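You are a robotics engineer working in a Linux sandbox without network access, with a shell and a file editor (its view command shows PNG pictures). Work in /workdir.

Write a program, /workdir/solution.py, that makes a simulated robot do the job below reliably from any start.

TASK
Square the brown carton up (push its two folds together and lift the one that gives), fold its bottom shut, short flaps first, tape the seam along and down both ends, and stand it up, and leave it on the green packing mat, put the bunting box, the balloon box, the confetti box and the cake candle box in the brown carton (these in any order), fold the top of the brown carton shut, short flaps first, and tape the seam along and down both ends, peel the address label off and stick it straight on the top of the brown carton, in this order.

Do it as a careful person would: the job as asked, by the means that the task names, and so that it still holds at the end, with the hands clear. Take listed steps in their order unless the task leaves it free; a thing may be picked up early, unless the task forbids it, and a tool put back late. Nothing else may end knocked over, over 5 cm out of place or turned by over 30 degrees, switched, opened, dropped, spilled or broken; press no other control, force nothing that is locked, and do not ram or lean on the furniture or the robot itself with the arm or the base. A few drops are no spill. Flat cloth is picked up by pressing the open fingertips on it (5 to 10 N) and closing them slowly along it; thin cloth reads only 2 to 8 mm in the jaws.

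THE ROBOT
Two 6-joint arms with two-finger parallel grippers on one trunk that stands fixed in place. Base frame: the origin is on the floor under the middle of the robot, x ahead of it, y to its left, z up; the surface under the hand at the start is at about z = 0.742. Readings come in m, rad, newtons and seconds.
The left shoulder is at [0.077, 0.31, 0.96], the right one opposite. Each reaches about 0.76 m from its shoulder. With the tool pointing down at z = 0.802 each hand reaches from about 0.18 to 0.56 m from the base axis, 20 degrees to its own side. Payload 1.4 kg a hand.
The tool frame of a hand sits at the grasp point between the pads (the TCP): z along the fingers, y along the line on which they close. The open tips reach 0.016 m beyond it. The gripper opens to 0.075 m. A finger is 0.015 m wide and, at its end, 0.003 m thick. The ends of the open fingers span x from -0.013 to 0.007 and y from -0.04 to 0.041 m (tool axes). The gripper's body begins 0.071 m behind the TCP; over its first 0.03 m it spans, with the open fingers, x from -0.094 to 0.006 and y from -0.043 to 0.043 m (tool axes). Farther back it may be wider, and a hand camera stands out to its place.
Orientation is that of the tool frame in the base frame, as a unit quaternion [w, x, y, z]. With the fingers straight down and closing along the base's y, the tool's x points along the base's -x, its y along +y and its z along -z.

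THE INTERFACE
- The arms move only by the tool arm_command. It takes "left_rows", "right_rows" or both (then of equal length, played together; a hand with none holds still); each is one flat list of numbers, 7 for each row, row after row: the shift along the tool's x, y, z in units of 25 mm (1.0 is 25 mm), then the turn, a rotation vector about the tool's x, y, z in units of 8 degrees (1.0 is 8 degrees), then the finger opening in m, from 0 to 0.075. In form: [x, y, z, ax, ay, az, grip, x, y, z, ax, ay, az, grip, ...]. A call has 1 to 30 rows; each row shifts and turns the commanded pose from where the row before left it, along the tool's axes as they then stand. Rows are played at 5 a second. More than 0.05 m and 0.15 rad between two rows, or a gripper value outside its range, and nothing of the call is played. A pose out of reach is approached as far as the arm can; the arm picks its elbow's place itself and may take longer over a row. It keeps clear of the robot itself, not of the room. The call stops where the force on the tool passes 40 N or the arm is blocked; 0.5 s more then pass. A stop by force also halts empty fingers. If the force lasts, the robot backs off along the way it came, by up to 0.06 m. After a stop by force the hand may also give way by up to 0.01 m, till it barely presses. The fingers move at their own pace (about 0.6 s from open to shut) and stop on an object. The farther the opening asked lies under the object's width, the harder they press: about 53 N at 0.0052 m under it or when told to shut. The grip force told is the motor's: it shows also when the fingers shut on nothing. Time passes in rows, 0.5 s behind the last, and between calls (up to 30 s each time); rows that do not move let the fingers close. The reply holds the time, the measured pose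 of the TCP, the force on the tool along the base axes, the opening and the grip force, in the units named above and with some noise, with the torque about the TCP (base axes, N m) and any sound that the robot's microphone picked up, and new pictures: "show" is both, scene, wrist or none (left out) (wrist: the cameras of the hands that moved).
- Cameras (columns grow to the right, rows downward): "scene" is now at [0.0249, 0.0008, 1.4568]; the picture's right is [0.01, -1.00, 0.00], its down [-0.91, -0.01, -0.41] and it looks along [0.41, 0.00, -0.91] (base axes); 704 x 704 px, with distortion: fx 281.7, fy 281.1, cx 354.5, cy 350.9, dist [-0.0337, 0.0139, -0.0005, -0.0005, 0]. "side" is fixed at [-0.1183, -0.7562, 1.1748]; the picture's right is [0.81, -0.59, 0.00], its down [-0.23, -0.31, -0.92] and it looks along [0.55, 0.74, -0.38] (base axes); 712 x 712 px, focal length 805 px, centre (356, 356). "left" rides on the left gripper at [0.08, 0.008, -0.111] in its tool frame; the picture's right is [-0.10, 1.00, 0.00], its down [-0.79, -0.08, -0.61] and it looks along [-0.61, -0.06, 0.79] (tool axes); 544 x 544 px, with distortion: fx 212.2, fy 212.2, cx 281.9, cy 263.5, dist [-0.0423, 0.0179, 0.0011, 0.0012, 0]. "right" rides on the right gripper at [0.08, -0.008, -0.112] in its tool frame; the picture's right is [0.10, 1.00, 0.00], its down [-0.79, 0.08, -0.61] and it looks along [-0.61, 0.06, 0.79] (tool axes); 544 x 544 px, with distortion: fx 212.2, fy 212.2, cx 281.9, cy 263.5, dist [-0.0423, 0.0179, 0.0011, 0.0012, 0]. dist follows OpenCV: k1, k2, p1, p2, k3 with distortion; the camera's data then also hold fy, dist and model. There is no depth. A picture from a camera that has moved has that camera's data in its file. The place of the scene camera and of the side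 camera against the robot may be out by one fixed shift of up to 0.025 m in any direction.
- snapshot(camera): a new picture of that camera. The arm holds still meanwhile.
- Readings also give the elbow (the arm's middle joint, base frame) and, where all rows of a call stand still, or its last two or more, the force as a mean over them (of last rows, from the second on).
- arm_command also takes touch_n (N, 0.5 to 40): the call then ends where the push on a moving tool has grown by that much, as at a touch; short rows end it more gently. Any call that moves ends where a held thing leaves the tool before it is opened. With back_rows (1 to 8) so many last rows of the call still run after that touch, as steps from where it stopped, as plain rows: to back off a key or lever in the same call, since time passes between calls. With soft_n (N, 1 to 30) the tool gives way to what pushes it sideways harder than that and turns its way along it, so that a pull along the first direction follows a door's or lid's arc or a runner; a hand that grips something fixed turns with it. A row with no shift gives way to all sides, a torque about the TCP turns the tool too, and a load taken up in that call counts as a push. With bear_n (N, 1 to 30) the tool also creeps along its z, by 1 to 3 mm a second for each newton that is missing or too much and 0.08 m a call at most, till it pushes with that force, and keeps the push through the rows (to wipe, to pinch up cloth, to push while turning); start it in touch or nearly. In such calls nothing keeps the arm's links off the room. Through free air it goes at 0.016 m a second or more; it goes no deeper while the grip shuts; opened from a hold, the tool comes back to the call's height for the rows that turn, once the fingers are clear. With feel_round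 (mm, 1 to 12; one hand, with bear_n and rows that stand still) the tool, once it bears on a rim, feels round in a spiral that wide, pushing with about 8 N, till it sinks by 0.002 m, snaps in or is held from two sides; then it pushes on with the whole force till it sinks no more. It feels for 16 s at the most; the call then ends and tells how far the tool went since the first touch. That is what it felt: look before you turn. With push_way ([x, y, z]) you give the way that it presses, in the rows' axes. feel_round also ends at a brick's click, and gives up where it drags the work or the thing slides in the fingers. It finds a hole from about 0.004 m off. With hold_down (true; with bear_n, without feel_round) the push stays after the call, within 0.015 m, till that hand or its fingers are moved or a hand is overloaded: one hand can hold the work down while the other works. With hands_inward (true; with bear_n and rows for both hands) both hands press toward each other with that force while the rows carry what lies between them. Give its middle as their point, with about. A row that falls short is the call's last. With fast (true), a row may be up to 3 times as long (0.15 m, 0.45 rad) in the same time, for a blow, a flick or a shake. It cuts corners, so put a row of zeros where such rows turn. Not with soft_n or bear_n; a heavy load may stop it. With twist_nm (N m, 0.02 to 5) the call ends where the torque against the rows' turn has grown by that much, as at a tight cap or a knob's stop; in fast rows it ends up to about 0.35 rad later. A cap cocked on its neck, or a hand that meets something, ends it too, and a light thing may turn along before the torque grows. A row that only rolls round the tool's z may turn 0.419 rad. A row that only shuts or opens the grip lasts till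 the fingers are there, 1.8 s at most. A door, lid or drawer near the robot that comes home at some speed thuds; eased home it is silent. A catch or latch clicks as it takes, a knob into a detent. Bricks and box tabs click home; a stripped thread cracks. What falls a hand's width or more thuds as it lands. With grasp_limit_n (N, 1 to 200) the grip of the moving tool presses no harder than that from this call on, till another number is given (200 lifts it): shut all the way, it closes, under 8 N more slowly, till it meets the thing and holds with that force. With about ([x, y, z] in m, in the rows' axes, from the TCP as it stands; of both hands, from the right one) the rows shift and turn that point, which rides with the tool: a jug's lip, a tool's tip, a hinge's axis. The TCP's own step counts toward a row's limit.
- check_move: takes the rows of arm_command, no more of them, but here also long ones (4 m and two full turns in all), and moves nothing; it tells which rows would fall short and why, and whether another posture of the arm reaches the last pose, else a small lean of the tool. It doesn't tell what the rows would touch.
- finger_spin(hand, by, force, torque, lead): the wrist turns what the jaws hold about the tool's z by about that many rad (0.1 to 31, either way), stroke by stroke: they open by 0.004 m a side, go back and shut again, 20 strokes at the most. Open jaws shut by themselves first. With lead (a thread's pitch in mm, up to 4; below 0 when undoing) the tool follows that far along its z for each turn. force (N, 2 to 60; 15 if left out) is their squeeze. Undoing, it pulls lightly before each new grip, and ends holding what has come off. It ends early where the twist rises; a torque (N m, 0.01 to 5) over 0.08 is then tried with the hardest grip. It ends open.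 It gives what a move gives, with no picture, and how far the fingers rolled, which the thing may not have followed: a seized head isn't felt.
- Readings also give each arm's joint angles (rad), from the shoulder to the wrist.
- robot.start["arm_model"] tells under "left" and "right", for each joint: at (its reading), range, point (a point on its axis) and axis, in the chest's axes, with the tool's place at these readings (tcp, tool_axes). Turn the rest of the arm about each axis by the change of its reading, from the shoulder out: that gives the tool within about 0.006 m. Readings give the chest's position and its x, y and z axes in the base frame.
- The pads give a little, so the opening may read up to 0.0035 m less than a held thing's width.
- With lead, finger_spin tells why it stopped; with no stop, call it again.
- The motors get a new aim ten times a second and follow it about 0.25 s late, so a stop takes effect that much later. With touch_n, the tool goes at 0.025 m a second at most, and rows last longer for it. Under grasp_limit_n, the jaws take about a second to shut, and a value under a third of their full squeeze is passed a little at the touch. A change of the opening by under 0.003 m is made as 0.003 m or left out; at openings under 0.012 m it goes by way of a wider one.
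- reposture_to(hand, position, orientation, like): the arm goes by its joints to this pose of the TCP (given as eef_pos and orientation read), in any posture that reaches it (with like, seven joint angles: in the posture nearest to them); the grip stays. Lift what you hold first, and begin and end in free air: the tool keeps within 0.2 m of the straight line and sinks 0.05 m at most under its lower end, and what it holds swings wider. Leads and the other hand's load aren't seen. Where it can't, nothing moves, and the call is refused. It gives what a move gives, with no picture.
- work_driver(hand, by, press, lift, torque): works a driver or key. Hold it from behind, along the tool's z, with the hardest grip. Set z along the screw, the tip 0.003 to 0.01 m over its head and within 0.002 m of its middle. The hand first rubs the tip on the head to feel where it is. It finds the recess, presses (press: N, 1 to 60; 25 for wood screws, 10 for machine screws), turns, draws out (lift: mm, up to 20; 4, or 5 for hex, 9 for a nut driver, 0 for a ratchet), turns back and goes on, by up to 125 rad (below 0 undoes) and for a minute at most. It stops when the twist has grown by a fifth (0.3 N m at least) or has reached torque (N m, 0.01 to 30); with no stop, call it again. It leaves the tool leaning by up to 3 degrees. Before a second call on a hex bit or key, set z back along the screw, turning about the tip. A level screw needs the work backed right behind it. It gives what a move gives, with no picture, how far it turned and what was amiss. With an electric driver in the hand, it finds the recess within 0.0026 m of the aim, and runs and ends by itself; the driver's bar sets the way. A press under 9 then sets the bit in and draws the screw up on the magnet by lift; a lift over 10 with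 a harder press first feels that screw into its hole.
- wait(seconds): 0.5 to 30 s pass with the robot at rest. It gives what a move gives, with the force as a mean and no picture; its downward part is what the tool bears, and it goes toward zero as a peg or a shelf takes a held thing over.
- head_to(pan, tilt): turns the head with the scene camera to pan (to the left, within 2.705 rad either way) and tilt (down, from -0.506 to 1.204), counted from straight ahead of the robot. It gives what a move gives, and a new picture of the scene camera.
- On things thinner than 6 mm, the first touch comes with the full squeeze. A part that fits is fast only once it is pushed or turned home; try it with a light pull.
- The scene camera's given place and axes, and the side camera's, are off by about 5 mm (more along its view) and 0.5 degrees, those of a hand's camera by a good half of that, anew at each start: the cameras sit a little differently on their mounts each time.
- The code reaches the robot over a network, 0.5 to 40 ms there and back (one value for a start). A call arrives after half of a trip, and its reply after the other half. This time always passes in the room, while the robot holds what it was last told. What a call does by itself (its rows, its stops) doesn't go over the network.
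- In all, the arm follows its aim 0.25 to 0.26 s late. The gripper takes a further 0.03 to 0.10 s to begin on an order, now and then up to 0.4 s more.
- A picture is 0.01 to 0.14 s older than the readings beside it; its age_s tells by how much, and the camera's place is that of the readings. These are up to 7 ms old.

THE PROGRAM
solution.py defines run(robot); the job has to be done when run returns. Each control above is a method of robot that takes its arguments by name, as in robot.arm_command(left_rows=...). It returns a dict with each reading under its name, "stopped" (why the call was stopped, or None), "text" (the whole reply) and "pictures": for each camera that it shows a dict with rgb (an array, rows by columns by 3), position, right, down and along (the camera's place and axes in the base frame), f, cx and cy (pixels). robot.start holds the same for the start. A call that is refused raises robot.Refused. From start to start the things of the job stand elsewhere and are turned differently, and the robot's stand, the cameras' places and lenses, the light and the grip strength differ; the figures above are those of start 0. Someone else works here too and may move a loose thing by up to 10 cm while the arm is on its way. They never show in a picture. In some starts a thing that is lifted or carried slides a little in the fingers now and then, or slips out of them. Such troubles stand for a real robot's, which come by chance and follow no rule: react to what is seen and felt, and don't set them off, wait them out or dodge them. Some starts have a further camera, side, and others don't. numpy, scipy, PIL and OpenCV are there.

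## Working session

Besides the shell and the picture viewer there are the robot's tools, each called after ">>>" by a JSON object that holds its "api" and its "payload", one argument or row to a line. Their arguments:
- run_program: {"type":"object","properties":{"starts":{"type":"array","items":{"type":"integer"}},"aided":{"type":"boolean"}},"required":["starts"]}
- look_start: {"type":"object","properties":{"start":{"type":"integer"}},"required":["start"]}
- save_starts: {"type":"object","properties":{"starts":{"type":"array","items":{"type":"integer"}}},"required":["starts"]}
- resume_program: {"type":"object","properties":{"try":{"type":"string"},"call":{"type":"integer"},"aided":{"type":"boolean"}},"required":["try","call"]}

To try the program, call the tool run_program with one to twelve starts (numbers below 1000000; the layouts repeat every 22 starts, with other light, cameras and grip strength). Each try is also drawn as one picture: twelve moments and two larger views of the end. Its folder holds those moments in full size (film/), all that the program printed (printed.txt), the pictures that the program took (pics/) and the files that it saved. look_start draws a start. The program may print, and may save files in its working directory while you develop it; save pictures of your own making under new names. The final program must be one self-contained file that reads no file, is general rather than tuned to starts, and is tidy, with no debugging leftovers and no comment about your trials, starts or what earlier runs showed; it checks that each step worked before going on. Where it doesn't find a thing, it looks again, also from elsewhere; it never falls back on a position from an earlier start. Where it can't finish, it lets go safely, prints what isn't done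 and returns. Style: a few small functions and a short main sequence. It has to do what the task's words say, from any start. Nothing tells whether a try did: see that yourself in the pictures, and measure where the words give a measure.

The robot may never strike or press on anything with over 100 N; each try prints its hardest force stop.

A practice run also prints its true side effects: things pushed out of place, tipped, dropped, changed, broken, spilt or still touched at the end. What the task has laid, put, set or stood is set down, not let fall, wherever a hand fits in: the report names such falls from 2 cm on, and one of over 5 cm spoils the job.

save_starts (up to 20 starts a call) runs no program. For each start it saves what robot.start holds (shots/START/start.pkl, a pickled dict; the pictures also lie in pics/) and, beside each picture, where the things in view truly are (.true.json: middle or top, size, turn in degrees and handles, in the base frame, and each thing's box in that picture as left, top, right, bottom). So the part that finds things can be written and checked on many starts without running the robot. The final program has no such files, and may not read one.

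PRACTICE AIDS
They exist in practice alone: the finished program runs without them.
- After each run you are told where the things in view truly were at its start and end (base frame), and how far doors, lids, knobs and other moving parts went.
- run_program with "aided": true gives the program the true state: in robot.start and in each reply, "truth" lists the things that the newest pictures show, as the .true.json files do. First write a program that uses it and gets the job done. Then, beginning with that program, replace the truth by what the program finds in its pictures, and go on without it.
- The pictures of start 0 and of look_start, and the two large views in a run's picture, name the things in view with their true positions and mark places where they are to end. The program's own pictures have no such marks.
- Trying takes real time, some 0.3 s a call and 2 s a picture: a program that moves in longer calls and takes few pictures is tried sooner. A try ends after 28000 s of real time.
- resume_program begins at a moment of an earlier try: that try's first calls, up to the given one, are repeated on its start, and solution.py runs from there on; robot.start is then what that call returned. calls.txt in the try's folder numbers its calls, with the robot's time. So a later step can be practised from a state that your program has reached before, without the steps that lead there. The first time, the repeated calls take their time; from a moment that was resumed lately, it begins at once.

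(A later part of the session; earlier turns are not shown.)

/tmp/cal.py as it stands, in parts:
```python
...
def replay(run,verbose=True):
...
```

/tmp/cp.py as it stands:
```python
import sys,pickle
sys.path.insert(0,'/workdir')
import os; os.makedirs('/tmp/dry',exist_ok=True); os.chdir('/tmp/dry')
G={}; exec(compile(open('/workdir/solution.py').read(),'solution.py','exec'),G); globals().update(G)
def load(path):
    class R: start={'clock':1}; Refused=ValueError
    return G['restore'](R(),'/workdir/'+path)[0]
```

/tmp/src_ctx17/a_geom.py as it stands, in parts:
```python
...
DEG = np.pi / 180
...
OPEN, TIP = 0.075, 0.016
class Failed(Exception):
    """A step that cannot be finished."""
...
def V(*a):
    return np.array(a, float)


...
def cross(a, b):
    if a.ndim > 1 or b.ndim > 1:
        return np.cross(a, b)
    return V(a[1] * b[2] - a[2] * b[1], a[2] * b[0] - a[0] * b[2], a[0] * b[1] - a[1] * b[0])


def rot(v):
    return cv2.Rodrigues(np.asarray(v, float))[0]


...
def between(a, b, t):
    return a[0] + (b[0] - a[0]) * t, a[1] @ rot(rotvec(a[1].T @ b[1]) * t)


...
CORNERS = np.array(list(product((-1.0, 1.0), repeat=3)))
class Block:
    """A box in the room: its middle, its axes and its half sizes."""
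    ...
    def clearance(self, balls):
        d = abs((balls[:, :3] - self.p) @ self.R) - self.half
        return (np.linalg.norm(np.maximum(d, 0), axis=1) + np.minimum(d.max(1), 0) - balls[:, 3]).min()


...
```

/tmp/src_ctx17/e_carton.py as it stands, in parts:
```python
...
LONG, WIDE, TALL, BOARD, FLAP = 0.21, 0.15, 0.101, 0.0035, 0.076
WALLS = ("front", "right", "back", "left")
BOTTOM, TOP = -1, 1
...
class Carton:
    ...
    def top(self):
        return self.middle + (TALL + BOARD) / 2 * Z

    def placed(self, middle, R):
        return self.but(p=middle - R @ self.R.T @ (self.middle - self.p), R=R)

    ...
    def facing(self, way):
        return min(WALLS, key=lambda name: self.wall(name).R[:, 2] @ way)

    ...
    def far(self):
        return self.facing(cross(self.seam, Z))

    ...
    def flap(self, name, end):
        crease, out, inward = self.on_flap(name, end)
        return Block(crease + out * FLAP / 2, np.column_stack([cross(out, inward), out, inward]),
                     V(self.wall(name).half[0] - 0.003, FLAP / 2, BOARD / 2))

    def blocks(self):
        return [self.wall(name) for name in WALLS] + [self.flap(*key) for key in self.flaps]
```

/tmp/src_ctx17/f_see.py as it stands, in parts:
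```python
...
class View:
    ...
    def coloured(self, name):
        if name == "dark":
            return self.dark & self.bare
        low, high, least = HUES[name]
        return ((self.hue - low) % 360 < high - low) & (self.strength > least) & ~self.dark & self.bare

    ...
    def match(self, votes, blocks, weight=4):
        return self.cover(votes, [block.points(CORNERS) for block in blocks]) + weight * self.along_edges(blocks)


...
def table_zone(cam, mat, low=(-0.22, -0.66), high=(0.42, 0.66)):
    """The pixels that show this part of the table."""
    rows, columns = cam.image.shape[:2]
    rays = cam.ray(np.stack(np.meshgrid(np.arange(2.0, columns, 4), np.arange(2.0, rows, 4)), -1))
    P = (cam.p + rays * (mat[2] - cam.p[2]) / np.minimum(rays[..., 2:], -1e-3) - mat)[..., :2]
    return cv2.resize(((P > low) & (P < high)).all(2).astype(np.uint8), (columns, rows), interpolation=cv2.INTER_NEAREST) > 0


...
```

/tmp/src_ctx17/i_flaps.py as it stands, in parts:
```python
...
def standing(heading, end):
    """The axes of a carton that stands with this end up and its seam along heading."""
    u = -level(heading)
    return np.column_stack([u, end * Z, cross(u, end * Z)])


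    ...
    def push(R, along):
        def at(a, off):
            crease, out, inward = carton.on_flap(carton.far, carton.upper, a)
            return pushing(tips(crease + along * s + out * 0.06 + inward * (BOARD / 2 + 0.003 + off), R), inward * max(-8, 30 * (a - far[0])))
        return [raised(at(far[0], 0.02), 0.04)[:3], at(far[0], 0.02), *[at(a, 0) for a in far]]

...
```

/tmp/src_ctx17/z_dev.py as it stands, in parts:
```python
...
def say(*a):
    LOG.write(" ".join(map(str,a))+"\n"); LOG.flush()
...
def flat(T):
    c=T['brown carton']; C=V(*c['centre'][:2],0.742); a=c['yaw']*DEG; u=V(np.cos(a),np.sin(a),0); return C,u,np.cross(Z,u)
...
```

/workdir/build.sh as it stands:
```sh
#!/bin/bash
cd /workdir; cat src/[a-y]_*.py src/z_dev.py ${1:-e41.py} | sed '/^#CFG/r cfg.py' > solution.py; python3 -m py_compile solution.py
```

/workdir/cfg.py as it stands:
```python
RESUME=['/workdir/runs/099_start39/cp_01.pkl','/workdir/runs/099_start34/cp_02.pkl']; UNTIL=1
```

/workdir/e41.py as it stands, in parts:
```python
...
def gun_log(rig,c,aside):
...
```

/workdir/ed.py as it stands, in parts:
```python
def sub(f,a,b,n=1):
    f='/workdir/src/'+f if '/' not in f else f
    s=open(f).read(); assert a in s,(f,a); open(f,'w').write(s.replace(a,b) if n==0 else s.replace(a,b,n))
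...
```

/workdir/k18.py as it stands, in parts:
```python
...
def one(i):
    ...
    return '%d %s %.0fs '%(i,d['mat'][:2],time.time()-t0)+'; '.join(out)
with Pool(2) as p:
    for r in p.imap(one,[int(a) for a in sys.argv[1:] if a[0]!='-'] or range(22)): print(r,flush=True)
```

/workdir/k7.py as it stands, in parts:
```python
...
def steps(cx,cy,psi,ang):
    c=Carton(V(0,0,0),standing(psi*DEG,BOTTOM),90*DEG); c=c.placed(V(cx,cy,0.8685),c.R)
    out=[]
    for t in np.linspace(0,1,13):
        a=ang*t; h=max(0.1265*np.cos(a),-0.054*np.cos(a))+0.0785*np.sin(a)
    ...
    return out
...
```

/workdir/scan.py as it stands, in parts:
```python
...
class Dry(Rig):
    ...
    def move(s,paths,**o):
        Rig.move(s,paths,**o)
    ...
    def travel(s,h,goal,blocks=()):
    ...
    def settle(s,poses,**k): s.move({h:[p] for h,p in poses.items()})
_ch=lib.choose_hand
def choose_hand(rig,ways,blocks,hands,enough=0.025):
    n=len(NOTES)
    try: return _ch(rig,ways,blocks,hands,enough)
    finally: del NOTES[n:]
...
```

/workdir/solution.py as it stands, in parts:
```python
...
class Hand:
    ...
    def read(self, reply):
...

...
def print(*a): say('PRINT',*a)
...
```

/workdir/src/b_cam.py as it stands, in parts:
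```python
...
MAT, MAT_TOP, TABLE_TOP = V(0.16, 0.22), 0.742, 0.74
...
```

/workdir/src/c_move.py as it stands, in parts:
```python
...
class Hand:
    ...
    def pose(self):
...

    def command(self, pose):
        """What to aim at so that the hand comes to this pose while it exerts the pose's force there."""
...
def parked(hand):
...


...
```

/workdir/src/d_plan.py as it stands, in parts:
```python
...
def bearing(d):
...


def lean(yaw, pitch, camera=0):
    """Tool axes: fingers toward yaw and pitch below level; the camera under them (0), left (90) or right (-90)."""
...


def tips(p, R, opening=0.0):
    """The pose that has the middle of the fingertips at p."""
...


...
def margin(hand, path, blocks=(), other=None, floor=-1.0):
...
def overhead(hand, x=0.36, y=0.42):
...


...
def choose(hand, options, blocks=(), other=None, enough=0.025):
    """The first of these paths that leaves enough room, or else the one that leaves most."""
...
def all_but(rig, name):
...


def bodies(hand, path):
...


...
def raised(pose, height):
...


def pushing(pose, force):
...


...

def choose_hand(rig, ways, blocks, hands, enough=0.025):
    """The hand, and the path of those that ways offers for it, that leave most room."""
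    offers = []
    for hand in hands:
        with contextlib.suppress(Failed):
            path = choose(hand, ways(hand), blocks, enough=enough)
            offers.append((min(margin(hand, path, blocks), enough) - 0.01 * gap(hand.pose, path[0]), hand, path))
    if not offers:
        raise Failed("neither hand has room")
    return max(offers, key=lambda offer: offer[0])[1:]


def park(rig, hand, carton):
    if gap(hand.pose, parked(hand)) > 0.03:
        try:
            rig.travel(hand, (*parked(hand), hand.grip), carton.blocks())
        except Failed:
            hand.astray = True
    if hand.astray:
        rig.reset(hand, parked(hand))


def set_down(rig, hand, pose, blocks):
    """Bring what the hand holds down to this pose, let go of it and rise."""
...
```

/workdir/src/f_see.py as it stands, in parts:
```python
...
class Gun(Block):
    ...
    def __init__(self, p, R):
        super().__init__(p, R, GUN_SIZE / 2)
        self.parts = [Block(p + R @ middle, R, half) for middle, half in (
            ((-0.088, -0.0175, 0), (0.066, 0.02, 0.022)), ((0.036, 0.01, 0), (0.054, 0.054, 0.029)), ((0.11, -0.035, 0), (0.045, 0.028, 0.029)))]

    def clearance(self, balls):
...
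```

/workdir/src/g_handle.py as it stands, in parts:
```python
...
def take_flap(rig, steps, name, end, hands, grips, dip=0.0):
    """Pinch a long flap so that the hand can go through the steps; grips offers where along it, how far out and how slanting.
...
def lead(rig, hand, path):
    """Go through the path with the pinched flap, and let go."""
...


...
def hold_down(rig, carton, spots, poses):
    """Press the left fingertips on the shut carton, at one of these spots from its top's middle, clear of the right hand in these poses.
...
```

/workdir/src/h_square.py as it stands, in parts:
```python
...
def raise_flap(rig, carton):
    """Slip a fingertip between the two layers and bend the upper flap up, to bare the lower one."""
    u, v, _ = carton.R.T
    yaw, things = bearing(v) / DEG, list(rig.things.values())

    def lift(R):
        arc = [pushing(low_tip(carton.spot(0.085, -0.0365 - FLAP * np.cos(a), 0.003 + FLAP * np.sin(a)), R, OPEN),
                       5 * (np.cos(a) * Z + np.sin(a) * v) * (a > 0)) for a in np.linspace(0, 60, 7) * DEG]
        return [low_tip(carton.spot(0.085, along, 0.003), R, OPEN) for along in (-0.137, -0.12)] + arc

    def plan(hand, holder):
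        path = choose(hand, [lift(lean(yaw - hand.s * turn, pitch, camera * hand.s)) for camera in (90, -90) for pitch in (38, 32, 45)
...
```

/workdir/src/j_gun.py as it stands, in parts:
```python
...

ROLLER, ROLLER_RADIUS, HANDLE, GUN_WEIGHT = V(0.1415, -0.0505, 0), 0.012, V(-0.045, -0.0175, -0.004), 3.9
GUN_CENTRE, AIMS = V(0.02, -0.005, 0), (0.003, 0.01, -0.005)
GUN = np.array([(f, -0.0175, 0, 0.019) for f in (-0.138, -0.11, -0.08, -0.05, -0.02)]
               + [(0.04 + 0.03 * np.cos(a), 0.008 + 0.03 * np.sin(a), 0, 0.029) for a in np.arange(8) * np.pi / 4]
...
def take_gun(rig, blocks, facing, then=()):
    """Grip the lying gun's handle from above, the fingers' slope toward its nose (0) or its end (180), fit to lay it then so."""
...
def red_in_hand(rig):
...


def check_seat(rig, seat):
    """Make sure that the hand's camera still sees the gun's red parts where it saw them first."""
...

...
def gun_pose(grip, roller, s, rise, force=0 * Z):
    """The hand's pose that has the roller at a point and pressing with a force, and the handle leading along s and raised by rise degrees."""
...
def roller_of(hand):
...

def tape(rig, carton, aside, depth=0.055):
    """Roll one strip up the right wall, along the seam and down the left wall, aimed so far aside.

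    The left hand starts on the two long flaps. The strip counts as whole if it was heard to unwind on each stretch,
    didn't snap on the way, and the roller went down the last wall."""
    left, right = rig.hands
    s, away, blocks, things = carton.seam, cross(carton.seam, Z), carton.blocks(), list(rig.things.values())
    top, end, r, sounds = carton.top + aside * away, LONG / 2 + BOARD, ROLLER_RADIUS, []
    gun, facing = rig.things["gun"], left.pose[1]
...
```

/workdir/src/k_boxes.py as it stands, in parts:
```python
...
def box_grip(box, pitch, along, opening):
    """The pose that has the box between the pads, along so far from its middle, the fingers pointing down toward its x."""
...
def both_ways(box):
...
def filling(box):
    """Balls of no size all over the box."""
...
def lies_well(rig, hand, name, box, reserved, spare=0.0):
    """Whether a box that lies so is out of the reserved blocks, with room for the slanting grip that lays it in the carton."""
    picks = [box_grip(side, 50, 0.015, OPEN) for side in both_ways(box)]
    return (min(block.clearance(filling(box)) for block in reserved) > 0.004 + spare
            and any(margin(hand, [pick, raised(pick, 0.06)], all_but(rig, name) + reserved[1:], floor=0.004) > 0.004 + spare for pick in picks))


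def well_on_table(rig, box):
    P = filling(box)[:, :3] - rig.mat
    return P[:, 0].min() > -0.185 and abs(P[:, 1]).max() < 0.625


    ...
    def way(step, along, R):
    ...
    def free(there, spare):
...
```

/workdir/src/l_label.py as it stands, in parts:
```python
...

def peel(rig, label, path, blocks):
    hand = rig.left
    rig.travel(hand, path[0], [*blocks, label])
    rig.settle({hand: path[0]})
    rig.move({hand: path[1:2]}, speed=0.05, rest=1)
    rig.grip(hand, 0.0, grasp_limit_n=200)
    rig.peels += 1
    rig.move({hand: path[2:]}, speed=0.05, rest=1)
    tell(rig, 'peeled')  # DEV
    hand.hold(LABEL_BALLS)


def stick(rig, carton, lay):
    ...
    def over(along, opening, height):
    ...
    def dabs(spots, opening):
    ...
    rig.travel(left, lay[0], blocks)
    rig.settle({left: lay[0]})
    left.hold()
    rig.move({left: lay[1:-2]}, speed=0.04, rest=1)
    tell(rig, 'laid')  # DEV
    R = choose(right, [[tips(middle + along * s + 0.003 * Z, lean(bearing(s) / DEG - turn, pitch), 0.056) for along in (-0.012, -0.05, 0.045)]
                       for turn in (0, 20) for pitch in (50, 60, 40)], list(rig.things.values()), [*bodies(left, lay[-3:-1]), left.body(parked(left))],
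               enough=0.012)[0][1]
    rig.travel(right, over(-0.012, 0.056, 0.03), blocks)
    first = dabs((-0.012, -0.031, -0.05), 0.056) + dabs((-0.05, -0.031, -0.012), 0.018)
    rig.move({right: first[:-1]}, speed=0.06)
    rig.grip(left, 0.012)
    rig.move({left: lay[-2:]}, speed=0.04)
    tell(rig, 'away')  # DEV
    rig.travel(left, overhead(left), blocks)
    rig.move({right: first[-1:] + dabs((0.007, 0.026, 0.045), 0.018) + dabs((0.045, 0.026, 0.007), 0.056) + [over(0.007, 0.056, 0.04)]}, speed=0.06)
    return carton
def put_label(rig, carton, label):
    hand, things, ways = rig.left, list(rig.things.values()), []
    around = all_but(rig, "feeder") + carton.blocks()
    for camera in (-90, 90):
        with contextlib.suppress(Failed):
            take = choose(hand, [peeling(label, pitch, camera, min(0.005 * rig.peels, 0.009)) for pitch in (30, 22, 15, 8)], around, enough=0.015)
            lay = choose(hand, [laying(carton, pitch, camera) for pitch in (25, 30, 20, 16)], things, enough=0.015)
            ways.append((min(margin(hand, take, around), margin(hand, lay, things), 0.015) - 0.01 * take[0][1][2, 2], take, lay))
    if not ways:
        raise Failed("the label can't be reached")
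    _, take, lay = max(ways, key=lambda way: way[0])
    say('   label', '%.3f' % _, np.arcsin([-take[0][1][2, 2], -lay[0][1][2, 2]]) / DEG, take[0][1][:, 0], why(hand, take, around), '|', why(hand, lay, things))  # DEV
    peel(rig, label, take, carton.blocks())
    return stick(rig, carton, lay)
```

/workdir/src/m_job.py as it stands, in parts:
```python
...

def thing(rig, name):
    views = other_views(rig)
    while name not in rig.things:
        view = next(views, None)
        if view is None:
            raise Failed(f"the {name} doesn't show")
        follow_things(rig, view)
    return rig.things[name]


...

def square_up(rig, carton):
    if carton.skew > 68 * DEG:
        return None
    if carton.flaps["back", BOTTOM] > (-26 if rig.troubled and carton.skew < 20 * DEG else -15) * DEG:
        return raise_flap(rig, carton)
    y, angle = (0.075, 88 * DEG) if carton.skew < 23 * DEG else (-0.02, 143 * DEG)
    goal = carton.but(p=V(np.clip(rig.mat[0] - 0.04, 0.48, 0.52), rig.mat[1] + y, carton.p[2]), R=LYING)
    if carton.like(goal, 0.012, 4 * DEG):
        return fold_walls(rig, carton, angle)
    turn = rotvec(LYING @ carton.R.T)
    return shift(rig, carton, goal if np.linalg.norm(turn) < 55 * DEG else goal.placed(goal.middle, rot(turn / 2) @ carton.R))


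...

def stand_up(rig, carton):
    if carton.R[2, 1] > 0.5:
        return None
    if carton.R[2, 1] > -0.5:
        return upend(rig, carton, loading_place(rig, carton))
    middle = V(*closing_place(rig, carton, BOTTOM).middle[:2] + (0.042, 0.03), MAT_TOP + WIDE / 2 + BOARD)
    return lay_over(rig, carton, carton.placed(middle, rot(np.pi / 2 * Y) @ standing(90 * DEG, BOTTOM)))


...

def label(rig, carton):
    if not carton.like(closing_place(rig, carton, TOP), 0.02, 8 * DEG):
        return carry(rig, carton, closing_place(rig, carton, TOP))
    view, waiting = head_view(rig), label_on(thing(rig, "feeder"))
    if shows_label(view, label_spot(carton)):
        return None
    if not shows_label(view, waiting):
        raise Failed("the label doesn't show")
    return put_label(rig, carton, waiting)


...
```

```bash
cd /workdir; cat > clean.sh <<'EOF'
#!/bin/bash
cd /workdir; cat src/[a-y]_*.py | grep -v '# DEV$' > solution.py; python3 -m py_compile solution.py
EOF
chmod +x clean.sh; ./clean.sh; wc solution.py; python3 -m pyflakes solution.py 2>&1 | head; cat > /tmp/unused.py <<'EOF'
import ast,re,collections,builtins
s=open('/workdir/solution.py').read(); t=ast.parse(s)
words=collections.Counter(re.findall(r'\w+',s))
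defs=[n.name for n in ast.walk(t) if isinstance(n,(ast.FunctionDef,ast.ClassDef))]
for n in t.body:
    if isinstance(n,ast.Assign): defs+=[x.id for tg in n.targets for x in ast.walk(tg) if isinstance(x,ast.Name)]
    if isinstance(n,(ast.Import,ast.ImportFrom)): defs+=[(a.asname or a.name) for a in n.names]
loads=collections.Counter([n.id for n in ast.walk(t) if isinstance(n,ast.Name) and isinstance(n.ctx,ast.Load)]+[n.attr for n in ast.walk(t) if isinstance(n,ast.Attribute) and isinstance(n.ctx,ast.Load)])
print('unused',[d for d in defs if not loads[d]])
print('dups',[k for k,v in collections.Counter(n.name for n in t.body if isinstance(n,(ast.FunctionDef,ast.ClassDef))).items() if v>1])
for f in [n for n in ast.walk(t) if isinstance(n,ast.FunctionDef)]:
    st={n.id for n in ast.walk(f) if isinstance(n,ast.Name) and isinstance(n.ctx,ast.Store)}|{a.arg for a in f.args.args}
    ld={n.id for n in ast.walk(f) if isinstance(n,ast.Name) and isinstance(n.ctx,ast.Load)}
    u=st-ld-{'_','self'}
    if u: print(f.name,'unused',u)
allst={n.id for n in ast.walk(t) if isinstance(n,ast.Name) and isinstance(n.ctx,ast.Store)}|{n.arg for n in ast.walk(t) if isinstance(n,ast.arg)}|set(defs)|set(dir(builtins))|{n.name for n in ast.walk(t) if isinstance(n,ast.ExceptHandler)}
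print('undefined',{n.id for n in ast.walk(t) if isinstance(n,ast.Name)}-allst)
print('attrs stored never read',{n.attr for n in ast.walk(t) if isinstance(n,ast.Attribute) and isinstance(n.ctx,ast.Store)}-set(loads))
print('longest lines',sorted(len(l) for l in s.split('\n'))[-12:], 'over 140:',sum(len(l)>140 for l in s.split('\n')))
print('long functions',sorted([(n.end_lineno-n.lineno+1,n.name) for n in ast.walk(t) if isinstance(n,ast.FunctionDef)])[-10:])
print('no docstring',[n.name for n in t.body if isinstance(n,ast.FunctionDef) and not ast.get_docstring(n) and n.end_lineno-n.lineno>6])
EOF
python3 /tmp/unused.py; awk 'length>140{print FILENAME": "FNR": "$0}' src/[a-y]_*.py | grep -v '# DEV$'; grep -h "chi " runs/101*/log.txt
```

```text
  2196  14262 108726 solution.py
python3.13: No module named pyflakes
unused ['run']
dups []
choose_hand unused {'rig'}
raise_flap unused {'u'}
undefined set()
attrs stored never read set()
longest lines [146, 146, 146, 147, 147, 148, 148, 150, 151, 151, 152, 161] over 140: 26
long functions [(26, 'stow'), (26, 'stroke'), (27, 'fold_left'), (27, 'play'), (27, 'stick'), (29, 'squeeze'), (32, 'fit_to_mat'), (33, 'fold_walls'), (36, 'raise_flap'), (69, 'tape')]
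no docstring ['park', 'peel', 'put_label', 'thing', 'square_up', 'label', 'run']
src/f_see.py: 7: EDGES = np.array([a + (b - a) * np.linspace(0, 1, 13)[:, None] for a, b in product(CORNERS, CORNERS) if (b - a).sum() == abs(b - a).sum() == 2])
src/f_see.py: 120:             ((-0.088, -0.0175, 0), (0.066, 0.02, 0.022)), ((0.036, 0.01, 0), (0.054, 0.054, 0.029)), ((0.11, -0.035, 0), (0.045, 0.028, 0.029)))]
src/f_see.py: 195:     elsewhere = np.unique(parts[~table_zone(view.cam, mat, (0.165, -0.42), (1.2, 0.5)) | cv2.dilate(view.coloured("red").astype(np.uint8), np.ones((5, 5))) > 0])
src/f_see.py: 230:         x = max([x] + [np.where(np.arange(len(x)) == 4 + n, angle - guess.flaps[key], x) for angle in np.arange(-40, 91, 3) * DEG], key=score)
src/f_watch.py: 60:     return flat.placed(*best_place(view, mask, flat.middle[2], lambda p, R: view.match(votes, flat.placed(p, R).blocks()), np.arange(-150, 30, 10)))
src/f_watch.py: 121:     spots = carton.top + np.linspace(-0.09, 0.09, 10)[:, None, None] * carton.seam + V(-0.01, 0.01, -0.06, 0.06)[:, None] * cross(Z, carton.seam)
src/h_square.py: 48:     lead(rig, *take_flap(rig, [carton, *steps[1:]], *flap, rig.hands, lambda hand: [(along, 0.056, swing) for swing in (0, 20, -20, 40, -40, 60, -60)],
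src/h_square.py: 117:     paths = {hand: choose(hand, [pressing(hand, *way) for way in product((0, 0.5, 1), (22, 28, 16), (25, 32, 45))], things) for hand in rig.hands}
src/i_flaps.py: 21:     near, far = (carton.flaps[name, carton.upper] * (1 - shares) - last * DEG * shares for name, last in ((carton.near, 33), (carton.far, 36)))
src/i_flaps.py: 28:             return pushing(tips(crease + along * s + out * 0.06 + inward * (BOARD / 2 + 0.003 + off), R), inward * max(-8, 30 * (a - far[0])))
src/i_flaps.py: 31:     path = choose(right, [push(lean(bearing(s) / DEG - 90 + turn, pitch), along) for along in (0, -0.03) for turn in (0, 20) for pitch in (45, 55, 35)],
src/i_flaps.py: 32:                   [carton.flap(name, carton.upper) for name in WALLS if name != carton.far], bodies(left, bend[:1] * 2 + bend[:6]), enough=0.012)
src/i_flaps.py: 91:         way = [tips(crease + along * s + height * Z, R, 0.056) for along, height in ((0.009, 0.048), (0.009, 0.026), (0.013, 0.006), (0.013, -0.008))]
src/i_flaps.py: 100:         rig.move({right: [path[1], pushing(path[2], drag), pushing(path[3], drag)], left: [hold[0], pushing(hold[0], -drag)]}, speed=0.04, rest=1)
src/i_flaps.py: 153:                           for along in (0.0, -0.02) for turn in (25, 40, 10) for pitch in (50, 60)], things, bodies(left, hook), enough=0.012)
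src/j_gun.py: 36:     hand.hold(np.column_stack([(gun.p + GUN[:, :3] @ gun.R.T - p) @ R, GUN[:, 3]]), GUN_WEIGHT, (gun.p + gun.R @ GUN_CENTRE - p) @ R, path[0])
src/j_gun.py: 65:     """The hand's pose that has the roller at a point and pressing with a force, and the handle leading along s and raised by rise degrees."""
src/k_boxes.py: 41:             and any(margin(hand, [pick, raised(pick, 0.06)], all_but(rig, name) + reserved[1:], floor=0.004) > 0.004 + spare for pick in picks))
src/k_boxes.py: 101:             for spare in (0.008, 0.004, 0.0015) for there in spots if free(there, spare) for grip, pick in picks for end in both_ways(there))
src/k_boxes.py: 143:     rig.stowed[name] = Block((V(*box.p[:2], MAT_TOP + 2 * BOARD + box.half[2]) - carton.p) @ carton.R, carton.R.T @ box.R, box.half - 0.004 * Y)
src/l_label.py: 56:     R = choose(right, [[tips(middle + along * s + 0.003 * Z, lean(bearing(s) / DEG - turn, pitch), 0.056) for along in (-0.012, -0.05, 0.045)]
src/l_label.py: 57:                        for turn in (0, 20) for pitch in (50, 60, 40)], list(rig.things.values()), [*bodies(left, lay[-3:-1]), left.body(parked(left))],
src/l_label.py: 66:     rig.move({right: first[-1:] + dabs((0.007, 0.026, 0.045), 0.018) + dabs((0.045, 0.026, 0.007), 0.056) + [over(0.007, 0.056, 0.04)]}, speed=0.06)
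src/l_label.py: 75:             take = choose(hand, [peeling(label, pitch, camera, min(0.005 * rig.peels, 0.009)) for pitch in (30, 22, 15, 8)], around, enough=0.015)
src/m_job.py: 100:     for name, least, fold in ((carton.facing(-carton.seam), 50, fold_right), (carton.facing(carton.seam), 50, fold_left), (carton.near, 25, tuck)):
src/m_job.py: 107:     return carton.placed(V(np.clip(rig.mat[0] - 0.07, 0.445, 0.472), 0, MAT_TOP + (TALL + BOARD) / 2), rot(np.pi * Y) @ standing(90 * DEG, BOTTOM))
   chi 5.2
```

```bash
cd /workdir; cat /tmp/cal.py; ls runs/099_start30/pics | head -30; cat runs/099_start30/pics/$(ls runs/099_start30/pics | grep json | grep -v true | sed -n 8p) | head -50; ls runs/099_start30 | head -60; df -h /workdir | tail -1
```

```text
exec(open('/tmp/cp.py').read())
import glob,json
from PIL import Image
def shot(f):
    d=json.load(open(f[:-4]+'.json')); d['rgb']=np.array(Image.open(f).convert('RGB')); 
    return d
CAMAX={'left':(V(0.08,0.008,-0.111),np.column_stack([V(-0.10,1.0,0),V(-0.79,-0.08,-0.61),V(-0.61,-0.06,0.79)])),'right':(V(0.08,-0.008,-0.112),np.column_stack([V(0.10,1.0,0),V(-0.79,0.08,-0.61),V(-0.61,0.06,0.79)]))}
def replay(run,verbose=True):
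    P=sorted(glob.glob(run+'/pics/*.png')); sc=[p for p in P if 'scene' in p]; mat=find_mat(Camera(shot(sc[1]))); out={}
    last=int(sc[2].split('/')[-1][:3]) if len(sc)>2 else 999
    for side in SIDE:
        h=Hand.__new__(Hand); h.side=side; h.s=SIDE[side]; h.error,h.doubt=ERROR_MEAN.copy(),np.diag(ERROR_SPREAD**2)
        for f in [p for p in P if p.endswith(side+'.png') and 0<int(p.split('/')[-1][:3])<last]:
            s=shot(f); raw=Camera(s); R=raw.R@Rotation.from_matrix(CAMAX[side][1]).as_matrix().T; h.reading=(raw.p-R@CAMAX[side][0],R)
            rig=Rig.__new__(Rig); rig.mat=mat; rig.call=lambda *a,**k:{'pictures':{side:s}}
            fits=[]; _f=G['fit_to_mat']
            def ff(*a,**k): r=_f(*a,**k); fits.append(r); return r
            G['fit_to_mat']=ff; e0=h.error.copy(); H=error_terms(side,*h.reading); S=H@h.doubt@H.T; rig.look(h); G['fit_to_mat']=_f
            r=fits[-1]
            if verbose: _print(f[-13:],'none' if r is None else 'x %s sd %s chi %.1f'%((r[0]*np.r_[[1000]*3,[1/DEG]*3]).round(1),(np.sqrt(np.diag(r[1]))*np.r_[[1000]*3,[1/DEG]*3]).round(1),r[0]@np.linalg.solve(S+r[1]+np.diag(np.r_[[0.0008]*3,[0.3*DEG]*3]**2),r[0])),'total %.1f'%(((h.error-ERROR_MEAN)/ERROR_SPREAD)**2).sum(),'room %.2f'%h.room(parked(h)), 'true room %.2f'%joints_for(side,*parked(h))[1])
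        out[side]=h
    return out
000_left.json
000_left.png
000_right.json
000_right.png
000_scene.json
000_scene.png
000_side.json
000_side.png
002_scene.json
002_scene.png
004_left.json
004_left.png
007_left.json
007_left.png
009_left.json
009_left.png
012_left.json
012_left.png
014_left.json
014_left.png
017_left.json
017_left.png
021_right.json
021_right.png
023_right.json
023_right.png
025_right.json
025_right.png
028_right.json
028_right.png
{"position": [0.3543, 0.1592, 0.97], "right": [0.3625, 0.8263, -0.4311], "down": [0.7957, -0.0336, 0.6048], "along": [0.4853, -0.5623, -0.6697], "f": 212.2, "cx": 281.9, "cy": 263.5, "fy": 212.2, "dist": [-0.0423, 0.0179, 0.0011, 0.0012, 0], "model": "radial", "age_s": 0.065}calls.txt
cp_00.pkl
cp_01.pkl
cp_02.pkl
cp_03.pkl
cp_04.pkl
cp_05.pkl
cp_06.pkl
cp_07.pkl
cp_08.pkl
cp_09.pkl
cp_10.pkl
cp_11.pkl
cp_12.pkl
cp_13.pkl
cp_14.pkl
cp_15.pkl
cp_16.pkl
cp_17.pkl
cp_18.pkl
cp_19.pkl
cp_20.pkl
cp_21.pkl
cp_22.pkl
cp_23.pkl
cp_24.pkl
cp_25.pkl
cp_26.pkl
cp_27.pkl
cp_28.pkl
cp_29.pkl
cp_30.pkl
cp_31.pkl
cp_32.pkl
cp_33.pkl
cp_34.pkl
cp_35.pkl
cp_36.pkl
cp_37.pkl
cp_38.pkl
film
film.png
log.txt
pics
printed.txt
sees.pkl
solution.py
trace.txt
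/dev/vda        252G  8.4G   73G  11% /
```

```bash
cd /workdir; echo "RESUME=[]" > cfg.py; ./build.sh; cat > /tmp/t.py <<'EOF'
exec(open('/tmp/cal.py').read())
for run in sorted(glob.glob('/workdir/runs/099_start*')):
    chis=[]; G['say']=lambda *a: chis.append(a[0].split()[1])
    try: replay(run,False)
    except Exception as e: chis.append(repr(e))
    _print(run[-7:],*chis)
EOF
time python3 /tmp/t.py; ./clean.sh
```

```text
start30 6.0 1.6 2.1 3.6 4.0 1.7 5.1 3.8 5.4 9.3 2.6 2.4
start31 2.7 6.6 2.1 2.9 2.4 3.2 1.7 2.4 2.9 1.8
start32 2.6 2.8 1.6 4.4 1.4 7.8 5.8 8.8 4.5 1.7
start33 4.3 4.8 5.7 3.4 8.1 3.2 8.6 8.0 4.6 5.8 0.7
start34 4.2 3.4 1.5 1.6 3.8 1.8 4.0 5.0 3.4 3.1 1.2
start35 3.9 3.3 2.8 4.8 2.0 3.4 9.5 5.2 2.0 3.4 1.0
start36 6.1 4.3 0.7 10.2 2.9 1.0 3.3 4.9 3.5 7.0 0.6
start37 3.5 0.7 1.5 4.5 0.9 1.3 2.5 1.5 0.6 4.3 1.4
start38 2.9 9.6 2.2 2.3 0.7 2.5 0.3 5.8 0.6
start39 1.3 4.4 1.3 4.2 1.4 1.5 987.5 1.7 1.0 5.5 2.0
start45 6.6 0.4 1.5 7.6 0.8 1.9 7.3 8.7 2.2 2.7 1.6 1.7
start65 1.0 6.7 0.5 1.9 0.2 1.5 10.4 3.1 2.5 1.4
real	0m11.546s
user	0m12.598s
sys	0m0.396s
```

```bash
cd /workdir; cat > k32.py <<'EOF'
"hash of all commands of the dry run"
import sys,hashlib; sys.argv=sys.argv[:1]
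src=open('/workdir/k18.py').read(); exec(src[:src.index('with Pool')])
_p=Dry.play; Hs=[]
def play(s,tracks,**o):
    for h,t in tracks.items(): Hs.append(np.round(np.array([np.r_[p,R.ravel(),g] for (p,R),g in t]),6)+0.0)
    _p(s,tracks,**o)
Dry.play=play
def two(i):
    Hs.clear(); r=one(i); return i,hashlib.md5(np.vstack(Hs).tobytes()).hexdigest()[:8],len(Hs),r.split('s ',1)[1]
with Pool(2) as p:
    for r in p.map(two,[0,4,11,18]): print(*r)
EOF
python3 k32.py > /tmp/h0.txt; cat /tmp/h0.txt
cat > /tmp/f4.py <<'EOF'
import sys; sys.path.insert(0,'/workdir')
from ed import *
s=open('/workdir/src/a_geom.py').read()
open('/workdir/src/a_geom.py','w').write('''"""Square a flat carton up, tape its bottom, fill it with four boxes, tape its top and label it.

The printed mat serves to measure the errors of the cameras and the arms. After that the job goes stage by stage:
the head camera tells how the carton stands, the one step that is due is made, and the next look tells whether it worked.
The stages and the main sequence are at the end of the file.
"""
'''+s)
sub('d_plan.py',"def choose_hand(rig, ways,","def choose_hand(ways,")
sub('g_handle.py',"choose_hand(rig, ways,","choose_hand(ways,")
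sub('/workdir/scan.py',"def choose_hand(rig,ways","def choose_hand(ways"); sub('/workdir/scan.py',"_ch(rig,ways","_ch(ways")
sub('d_plan.py','''def park(rig, hand, carton):
''','''def park(rig, hand, carton):
    """Bring the hand out of the head camera's way."""
''')
sub('h_square.py',"""    u, v, _ = carton.R.T
    yaw, things = bearing(v)""","""    v = carton.R[:, 1]
    yaw, things = bearing(v)""")
sub('f_see.py',"[:, None] for a, b in product(CORNERS, CORNERS) if (b - a)","[:, None]\n                  for a, b in product(CORNERS, CORNERS) if (b - a)")
sub('f_see.py','''        self.parts = [Block(p + R @ middle, R, half) for middle, half in (
            ((-0.088, -0.0175, 0), (0.066, 0.02, 0.022)), ((0.036, 0.01, 0), (0.054, 0.054, 0.029)), ((0.11, -0.035, 0), (0.045, 0.028, 0.029)))]
''','''        self.parts = [Block(p + R @ V(-0.088, -0.0175, 0), R, (0.066, 0.02, 0.022)),
                      Block(p + R @ V(0.036, 0.01, 0), R, (0.054, 0.054, 0.029)),
                      Block(p + R @ V(0.11, -0.035, 0), R, (0.045, 0.028, 0.029))]
''')
sub('f_see.py','''    elsewhere = np.unique(parts[~table_zone(view.cam, mat, (0.165, -0.42), (1.2, 0.5)) | cv2.dilate(view.coloured("red").astype(np.uint8), np.ones((5, 5))) > 0])
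''','''    by_gun = cv2.dilate(view.coloured("red").astype(np.uint8), np.ones((5, 5))) > 0
    elsewhere = np.unique(parts[by_gun | ~table_zone(view.cam, mat, (0.165, -0.42), (1.2, 0.5))])
''')
sub('f_see.py','''        x = max([x] + [np.where(np.arange(len(x)) == 4 + n, angle - guess.flaps[key], x) for angle in np.arange(-40, 91, 3) * DEG], key=score)
''','''        swung = [np.where(np.arange(len(x)) == 4 + n, angle - guess.flaps[key], x) for angle in np.arange(-40, 91, 3) * DEG]
        x = max([x, *swung], key=score)
''')
sub('f_watch.py',"lambda p, R: view.match(votes, flat.placed(p, R).blocks()), np.arange","lambda p, R: view.match(votes, flat.placed(p, R).blocks()),\n                                   np.arange")
sub('f_watch.py','''    spots = carton.top + np.linspace(-0.09, 0.09, 10)[:, None, None] * carton.seam + V(-0.01, 0.01, -0.06, 0.06)[:, None] * cross(Z, carton.seam)
''','''    seam = carton.top + np.linspace(-0.09, 0.09, 10)[:, None, None] * carton.seam
    spots = seam + V(-0.01, 0.01, -0.06, 0.06)[:, None] * cross(Z, carton.seam)
''')
sub('h_square.py','''    lead(rig, *take_flap(rig, [carton, *steps[1:]], *flap, rig.hands, lambda hand: [(along, 0.056, swing) for swing in (0, 20, -20, 40, -40, 60, -60)],
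                         carton.flaps[flap] - bent[flap]))
''','''    grips = [(along, 0.056, swing) for swing in (0, 20, -20, 40, -40, 60, -60)]
    lead(rig, *take_flap(rig, [carton, *steps[1:]], *flap, rig.hands, lambda hand: grips, carton.flaps[flap] - bent[flap]))
''')
sub('h_square.py',"(25, 32, 45))], things) for hand in rig.hands}","(25, 32, 45))], things)\n             for hand in rig.hands}")
sub('i_flaps.py',"last * DEG * shares for name, last in","last * DEG * shares\n                 for name, last in")
sub('i_flaps.py','''            return pushing(tips(crease + along * s + out * 0.06 + inward * (BOARD / 2 + 0.003 + off), R), inward * max(-8, 30 * (a - far[0])))
''','''            spot = crease + along * s + out * 0.06 + inward * (BOARD / 2 + 0.003 + off)
            return pushing(tips(spot, R), inward * max(-8, 30 * (a - far[0])))
''')
sub('i_flaps.py','''    path = choose(right, [push(lean(bearing(s) / DEG - 90 + turn, pitch), along) for along in (0, -0.03) for turn in (0, 20) for pitch in (45, 55, 35)],
                  [carton.flap(name, carton.upper) for name in WALLS if name != carton.far], bodies(left, bend[:1] * 2 + bend[:6]), enough=0.012)
''','''    ways = [push(lean(bearing(s) / DEG - 90 + turn, pitch), along) for along, turn, pitch in product((0, -0.03), (0, 20), (45, 55, 35))]
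    path = choose(right, ways, [carton.flap(name, carton.upper) for name in WALLS if name != carton.far],
                  bodies(left, bend[:1] * 2 + bend[:6]), enough=0.012)
''')
sub('i_flaps.py',"R, 0.056) for along, height in ((0.009, 0.048)","R, 0.056)\n               for along, height in ((0.009, 0.048)")
sub('i_flaps.py',"pushing(hold[0], -drag)]}, speed=0.04, rest=1)","pushing(hold[0], -drag)]},\n                 speed=0.04, rest=1)")
sub('i_flaps.py',"for pitch in (50, 60)], things, bodies(left, hook), enough=0.012)","for pitch in (50, 60)],\n                  things, bodies(left, hook), enough=0.012)")
sub('j_gun.py',"GUN[:, 3]]), GUN_WEIGHT, (gun.p","GUN[:, 3]]),\n              GUN_WEIGHT, (gun.p")
sub('j_gun.py','''"""The hand's pose that has the roller at a point and pressing with a force, and the handle leading along s and raised by rise degrees."""''',
 '''"""The hand's pose that presses the roller on a point with a force, the handle leading along s and raised by rise degrees."""''')
between('k_boxes.py',"    picks = [box_grip(side, 50, 0.015, OPEN)","\n\ndef well_on_table",'''    picks, around = [box_grip(side, 50, 0.015, OPEN) for side in both_ways(box)], all_but(rig, name) + reserved[1:]
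    return (min(block.clearance(filling(box)) for block in reserved) > 0.004 + spare
            and any(margin(hand, [pick, raised(pick, 0.06)], around, floor=0.004) > 0.004 + spare for pick in picks))
''')
sub('k_boxes.py',"if free(there, spare) for grip, pick","if free(there, spare)\n            for grip, pick")
sub('k_boxes.py','''    rig.stowed[name] = Block((V(*box.p[:2], MAT_TOP + 2 * BOARD + box.half[2]) - carton.p) @ carton.R, carton.R.T @ box.R, box.half - 0.004 * Y)
''','''    middle = V(*box.p[:2], MAT_TOP + 2 * BOARD + box.half[2])
    rig.stowed[name] = Block((middle - carton.p) @ carton.R, carton.R.T @ box.R, box.half - 0.004 * Y)
''')
between('l_label.py',"    R = choose(right, [[tips(middle","    rig.travel(right, over(",'''    ways = [[tips(middle + along * s + 0.003 * Z, lean(bearing(s) / DEG - turn, pitch), 0.056) for along in (-0.012, -0.05, 0.045)]
            for turn in (0, 20) for pitch in (50, 60, 40)]
    R = choose(right, ways, list(rig.things.values()), bodies(left, [*lay[-3:-1], parked(left)]), enough=0.012)[0][1]
''')
sub('l_label.py','''    rig.move({right: first[-1:] + dabs((0.007, 0.026, 0.045), 0.018) + dabs((0.045, 0.026, 0.007), 0.056) + [over(0.007, 0.056, 0.04)]}, speed=0.06)
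''','''    rest = dabs((0.007, 0.026, 0.045), 0.018) + dabs((0.045, 0.026, 0.007), 0.056)
    rig.move({right: [first[-1], *rest, over(0.007, 0.056, 0.04)]}, speed=0.06)
''')
sub('l_label.py','''    hand, things, ways = rig.left, list(rig.things.values()), []
''','''    """Peel the label off and stick it on, with the wrist turned the way that has most room for both."""
    hand, things, ways, deeper = rig.left, list(rig.things.values()), [], min(0.005 * rig.peels, 0.009)
''')
sub('l_label.py',"camera, min(0.005 * rig.peels, 0.009)) for","camera, deeper) for")
sub('l_label.py','''def peel(rig, label, path, blocks):
''','''def peel(rig, label, path, blocks):
    """Take the label off the feeder along the path."""
''')
sub('m_job.py','''    for name, least, fold in ((carton.facing(-carton.seam), 50, fold_right), (carton.facing(carton.seam), 50, fold_left), (carton.near, 25, tuck)):
''','''    right, left = carton.facing(-carton.seam), carton.facing(carton.seam)
    for name, least, fold in ((right, 50, fold_right), (left, 50, fold_left), (carton.near, 25, tuck)):
''')
sub('m_job.py','''    return carton.placed(V(np.clip(rig.mat[0] - 0.07, 0.445, 0.472), 0, MAT_TOP + (TALL + BOARD) / 2), rot(np.pi * Y) @ standing(90 * DEG, BOTTOM))
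''','''    """The carton standing with its top up, where both hands reach into it."""
    middle = V(np.clip(rig.mat[0] - 0.07, 0.445, 0.472), 0, MAT_TOP + (TALL + BOARD) / 2)
    return carton.placed(middle, rot(np.pi * Y) @ standing(90 * DEG, BOTTOM))
''')
sub('m_job.py','''def thing(rig, name):
''','''def thing(rig, name):
    """Where this thing lies; if that isn't known, the head looks round for it."""
''')
sub('m_job.py','''def square_up(rig, carton):
''','''def square_up(rig, carton):
    """Bare the lower layer, bring the carton to where both hands reach it, and fold its walls past square so that they stay."""
''')
sub('m_job.py','''def stand_up(rig, carton):
''','''def stand_up(rig, carton):
    """Turn the carton over in two quarter turns."""
''')
sub('m_job.py','''def label(rig, carton):
''','''def label(rig, carton):
    """Move the label from the feeder onto the carton's top."""
''')
between('j_gun.py',"def tape(rig",None,'''class Strip:
    """One run of the held gun over the carton, aimed so far aside of the seam; the left hand holds the carton meanwhile."""

    def __init__(self, rig, carton, aside):
        self.rig, self.carton, self.grip, self.sounds = rig, carton, None, []
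        self.s, self.away, self.facing = carton.seam, cross(carton.seam, Z), rig.left.pose[1]
        self.top = carton.top + aside * self.away

    def hold(self, along, force, height=0.004):
        """The left hand's pose with one fingertip on each long flap."""
        return pushing(tips(self.carton.top + along * self.s + height * Z, self.facing, 0.034), -force * Z)

    def roll(self, along, height, rise, onward=0.0, down=0.0):
        """The right hand's pose that has the roller there, pressing onward and down."""
        return gun_pose(self.grip, self.top + along * self.s + height * Z, self.s, rise, onward * self.s - down * Z)

    def stretch(self, *legs, reached=-np.inf):
        """Go these legs, steer the roller back into its lane after each, and note what was heard."""
        rig, right = self.rig, self.rig.right
        for leg in legs:
            rig.move(leg, speed=0.04)
            right.trim = right.trim - 0.8 * self.away * ((roller_of(right) - self.top) @ self.away)
        self.sounds.append(set(rig.heard))
        rig.heard.clear()
        if (roller_of(right) - self.top) @ self.s < reached - 0.018:
            raise Failed("the roller is stuck")

    def up_first_wall(self):
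        rig, right, roll = self.rig, self.rig.right, self.roll
        rig.move({right: [roll(-END - ROLL, -DEPTH, 95), roll(-END - ROLL, -DEPTH, 95, 5.5)]}, speed=0.04, rest=2)
        wall = roller_of(right)
        rig.heard.clear()
        rig.move({right: [roll(-END - ROLL, 0, 90, 5.5), roll(-END - 0.008, 0.01, 88, 3)]}, speed=0.04)
        for height in (0.001, 0.004, 0.007, 0.01):
            rig.move({right: [roll(-END - 0.004, ROLL + height, 86, 1.5), roll(0.016 - END, ROLL + height, 83, 1)]}, speed=0.04)
            if (roller_of(right) - wall) @ self.s > 0.011:
                break
        else:
            raise Failed("the roller doesn't get over the edge")
        rig.heard.discard("snap")
        self.stretch({right: [roll(0.016 - END, ROLL, 83, 1, 3.5), roll(0.026 - END, ROLL, 80, 0.8, 5.5)]}, reached=0.026 - END)

    def to_middle(self):
        """Roll on to the middle of the seam while the left hand gives way, and then take that hand off."""
        rig, (left, right), roll, hold = self.rig, self.rig.hands, self.roll, self.hold
        self.stretch({right: [roll(-0.065, ROLL, 75, 0, 7)]}, {right: [roll(-0.035, ROLL, 70, 0, 7)], left: [hold(0.055, 9)]},
                     {right: [roll(0, ROLL, 70, 0, 7)], left: [hold(0.095, 9)]}, reached=-0.005)
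        rig.move({left: [hold(0.1, 0, 0.01), hold(0.2, 0)]}, speed=0.1)
        rig.travel(left, overhead(left), self.carton.blocks())

    def round_last_edge(self, rise):
        roll = self.roll
        return [roll(END - 0.012, ROLL, rise, 0, 6), roll(END, ROLL, rise, 0, 4.5), roll(END + 0.011, 0.007, rise, 0, 1.5),
                roll(END + ROLL + 0.002, -0.008, rise), *[roll(END + ROLL, -down, rise, -5.5) for down in (0.015, 0.035, DEPTH + 0.005)]]

    def down_last_wall(self):
        """Finish the seam, go down the last wall and tip the gun to cut; tells whether the strip seems whole.

        It does if it was heard to unwind on each stretch, didn't snap on the way, and the roller got far enough down."""
        rig, (left, right), roll, sounds = self.rig, self.rig.hands, self.roll, self.sounds
        finish = choose(right, [self.round_last_edge(rise) for rise in (22, 27, 32)], list(rig.things.values()), enough=0.02)
        self.stretch({right: [roll(0.03, ROLL, 55, 0, 6.5)]}, {right: [roll(0.062, ROLL, 40, 0, 6.5)]}, {right: finish[:1]},
                     reached=END - 0.012)
        spots = [along * self.s - across * self.away for across in (0.055, 0.062) for along in (0, 0.03, -0.03)]
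        release = hold_down(rig, self.carton, spots, finish + [right.command(pose) for pose in finish])
        self.stretch({right: finish[1:-2]})
        self.stretch({right: finish[-2:-1]})
        rig.move({right: finish[-1:]}, speed=0.04)
        whole = ("snap" not in set.union(*sounds) and all("rip" in heard for heard in sounds[:3] + [sounds[4] | rig.heard])
                 and (self.top - roller_of(right))[2] > DEPTH - 0.015)
        say('   strip', whole, sounds, rig.heard, 'last z %.0f' % ((roller_of(right) - self.top)[2] * 1000))  # DEV
        rig.move({right: [roll(END + ROLL + 0.02, -DEPTH, 27)]}, speed=0.04)
        rig.move({left: release}, speed=0.1)
        rig.travel(left, overhead(left), self.carton.blocks())
        rig.move({right: [roll(END + 0.045, -DEPTH - 0.005, 52), roll(END + 0.05, 0.07, 55), roll(0, 0.07, 65)]}, speed=0.1)
        return whole


def tape(rig, carton, aside):
    """Roll one strip up the right wall, along the seam and down the left wall; the left hand starts on the two long flaps."""
    (left, right), blocks = rig.hands, carton.blocks()
    gun, strip = rig.things["gun"], Strip(rig, carton, aside)
    rig.move({left: [strip.hold(0.08, 9), strip.hold(0, 9), strip.hold(0, 20)]}, speed=0.06)
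    lying, strip.grip = take_gun(rig, blocks, 180)
    seat = red_in_hand(rig)
    rig.move({right: [raised(lying[0], 0.1)[:2]]}, speed=0.1)
    ready = strip.roll(-END - 0.04, -DEPTH, 90)
    rig.travel(right, ready[:3], blocks)
    rig.settle({right: ready}, within=0.002)
    gun_log(rig, carton, aside)  # DEV
    check_seat(rig, seat)
    strip.up_first_wall()
    strip.to_middle()
    gun_log(rig, carton, aside)  # DEV
    rig.whole_strip = strip.down_last_wall()
    set_down(rig, right, lying[0], blocks)
    rig.things["gun"] = gun
    return carton
''')
sub('j_gun.py','''ROLLER, ROLLER_RADIUS, HANDLE, GUN_WEIGHT = V(0.1415, -0.0505, 0), 0.012, V(-0.045, -0.0175, -0.004), 3.9
GUN_CENTRE, AIMS = V(0.02, -0.005, 0), (0.003, 0.01, -0.005)
''','''ROLLER, HANDLE, GUN_CENTRE, GUN_WEIGHT = V(0.1415, -0.0505, 0), V(-0.045, -0.0175, -0.004), V(0.02, -0.005, 0), 3.9
ROLL, END, DEPTH = 0.012, LONG / 2 + BOARD, 0.055  # the roller's radius, the seam's half length, the tape's way down a wall
AIMS = (0.003, 0.01, -0.005)  # how far aside of the seam the first strip and any further ones are aimed
''')
EOF
python3 /tmp/f4.py; python3 k32.py > /tmp/h1.txt; diff /tmp/h0.txt /tmp/h1.txt && echo same; ./clean.sh; python3 /tmp/unused.py
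```

```text
0 62dcd778 241 2; 5; 6; 2; 5; 5; 1; 1
4 bde5deb1 248 4; 5; 6; 2; 5; 5; 1; 1
11 a0fbbf0c 235 1; 5; 6; 2; 5; 5; 1; 1
18 be9cc216 238 1; 6; 6; 2; 5; 5; 1; 1
same
unused ['run']
dups []
undefined set()
attrs stored never read set()
longest lines [137, 137, 138, 138, 138, 138, 138, 139, 139, 140, 140, 140] over 140: 0
long functions [(26, 'spread'), (26, 'stow'), (26, 'stroke'), (27, 'play'), (28, 'stick'), (29, 'fold_left'), (30, 'squeeze'), (32, 'fit_to_mat'), (33, 'fold_walls'), (36, 'raise_flap')]
no docstring ['run']
```

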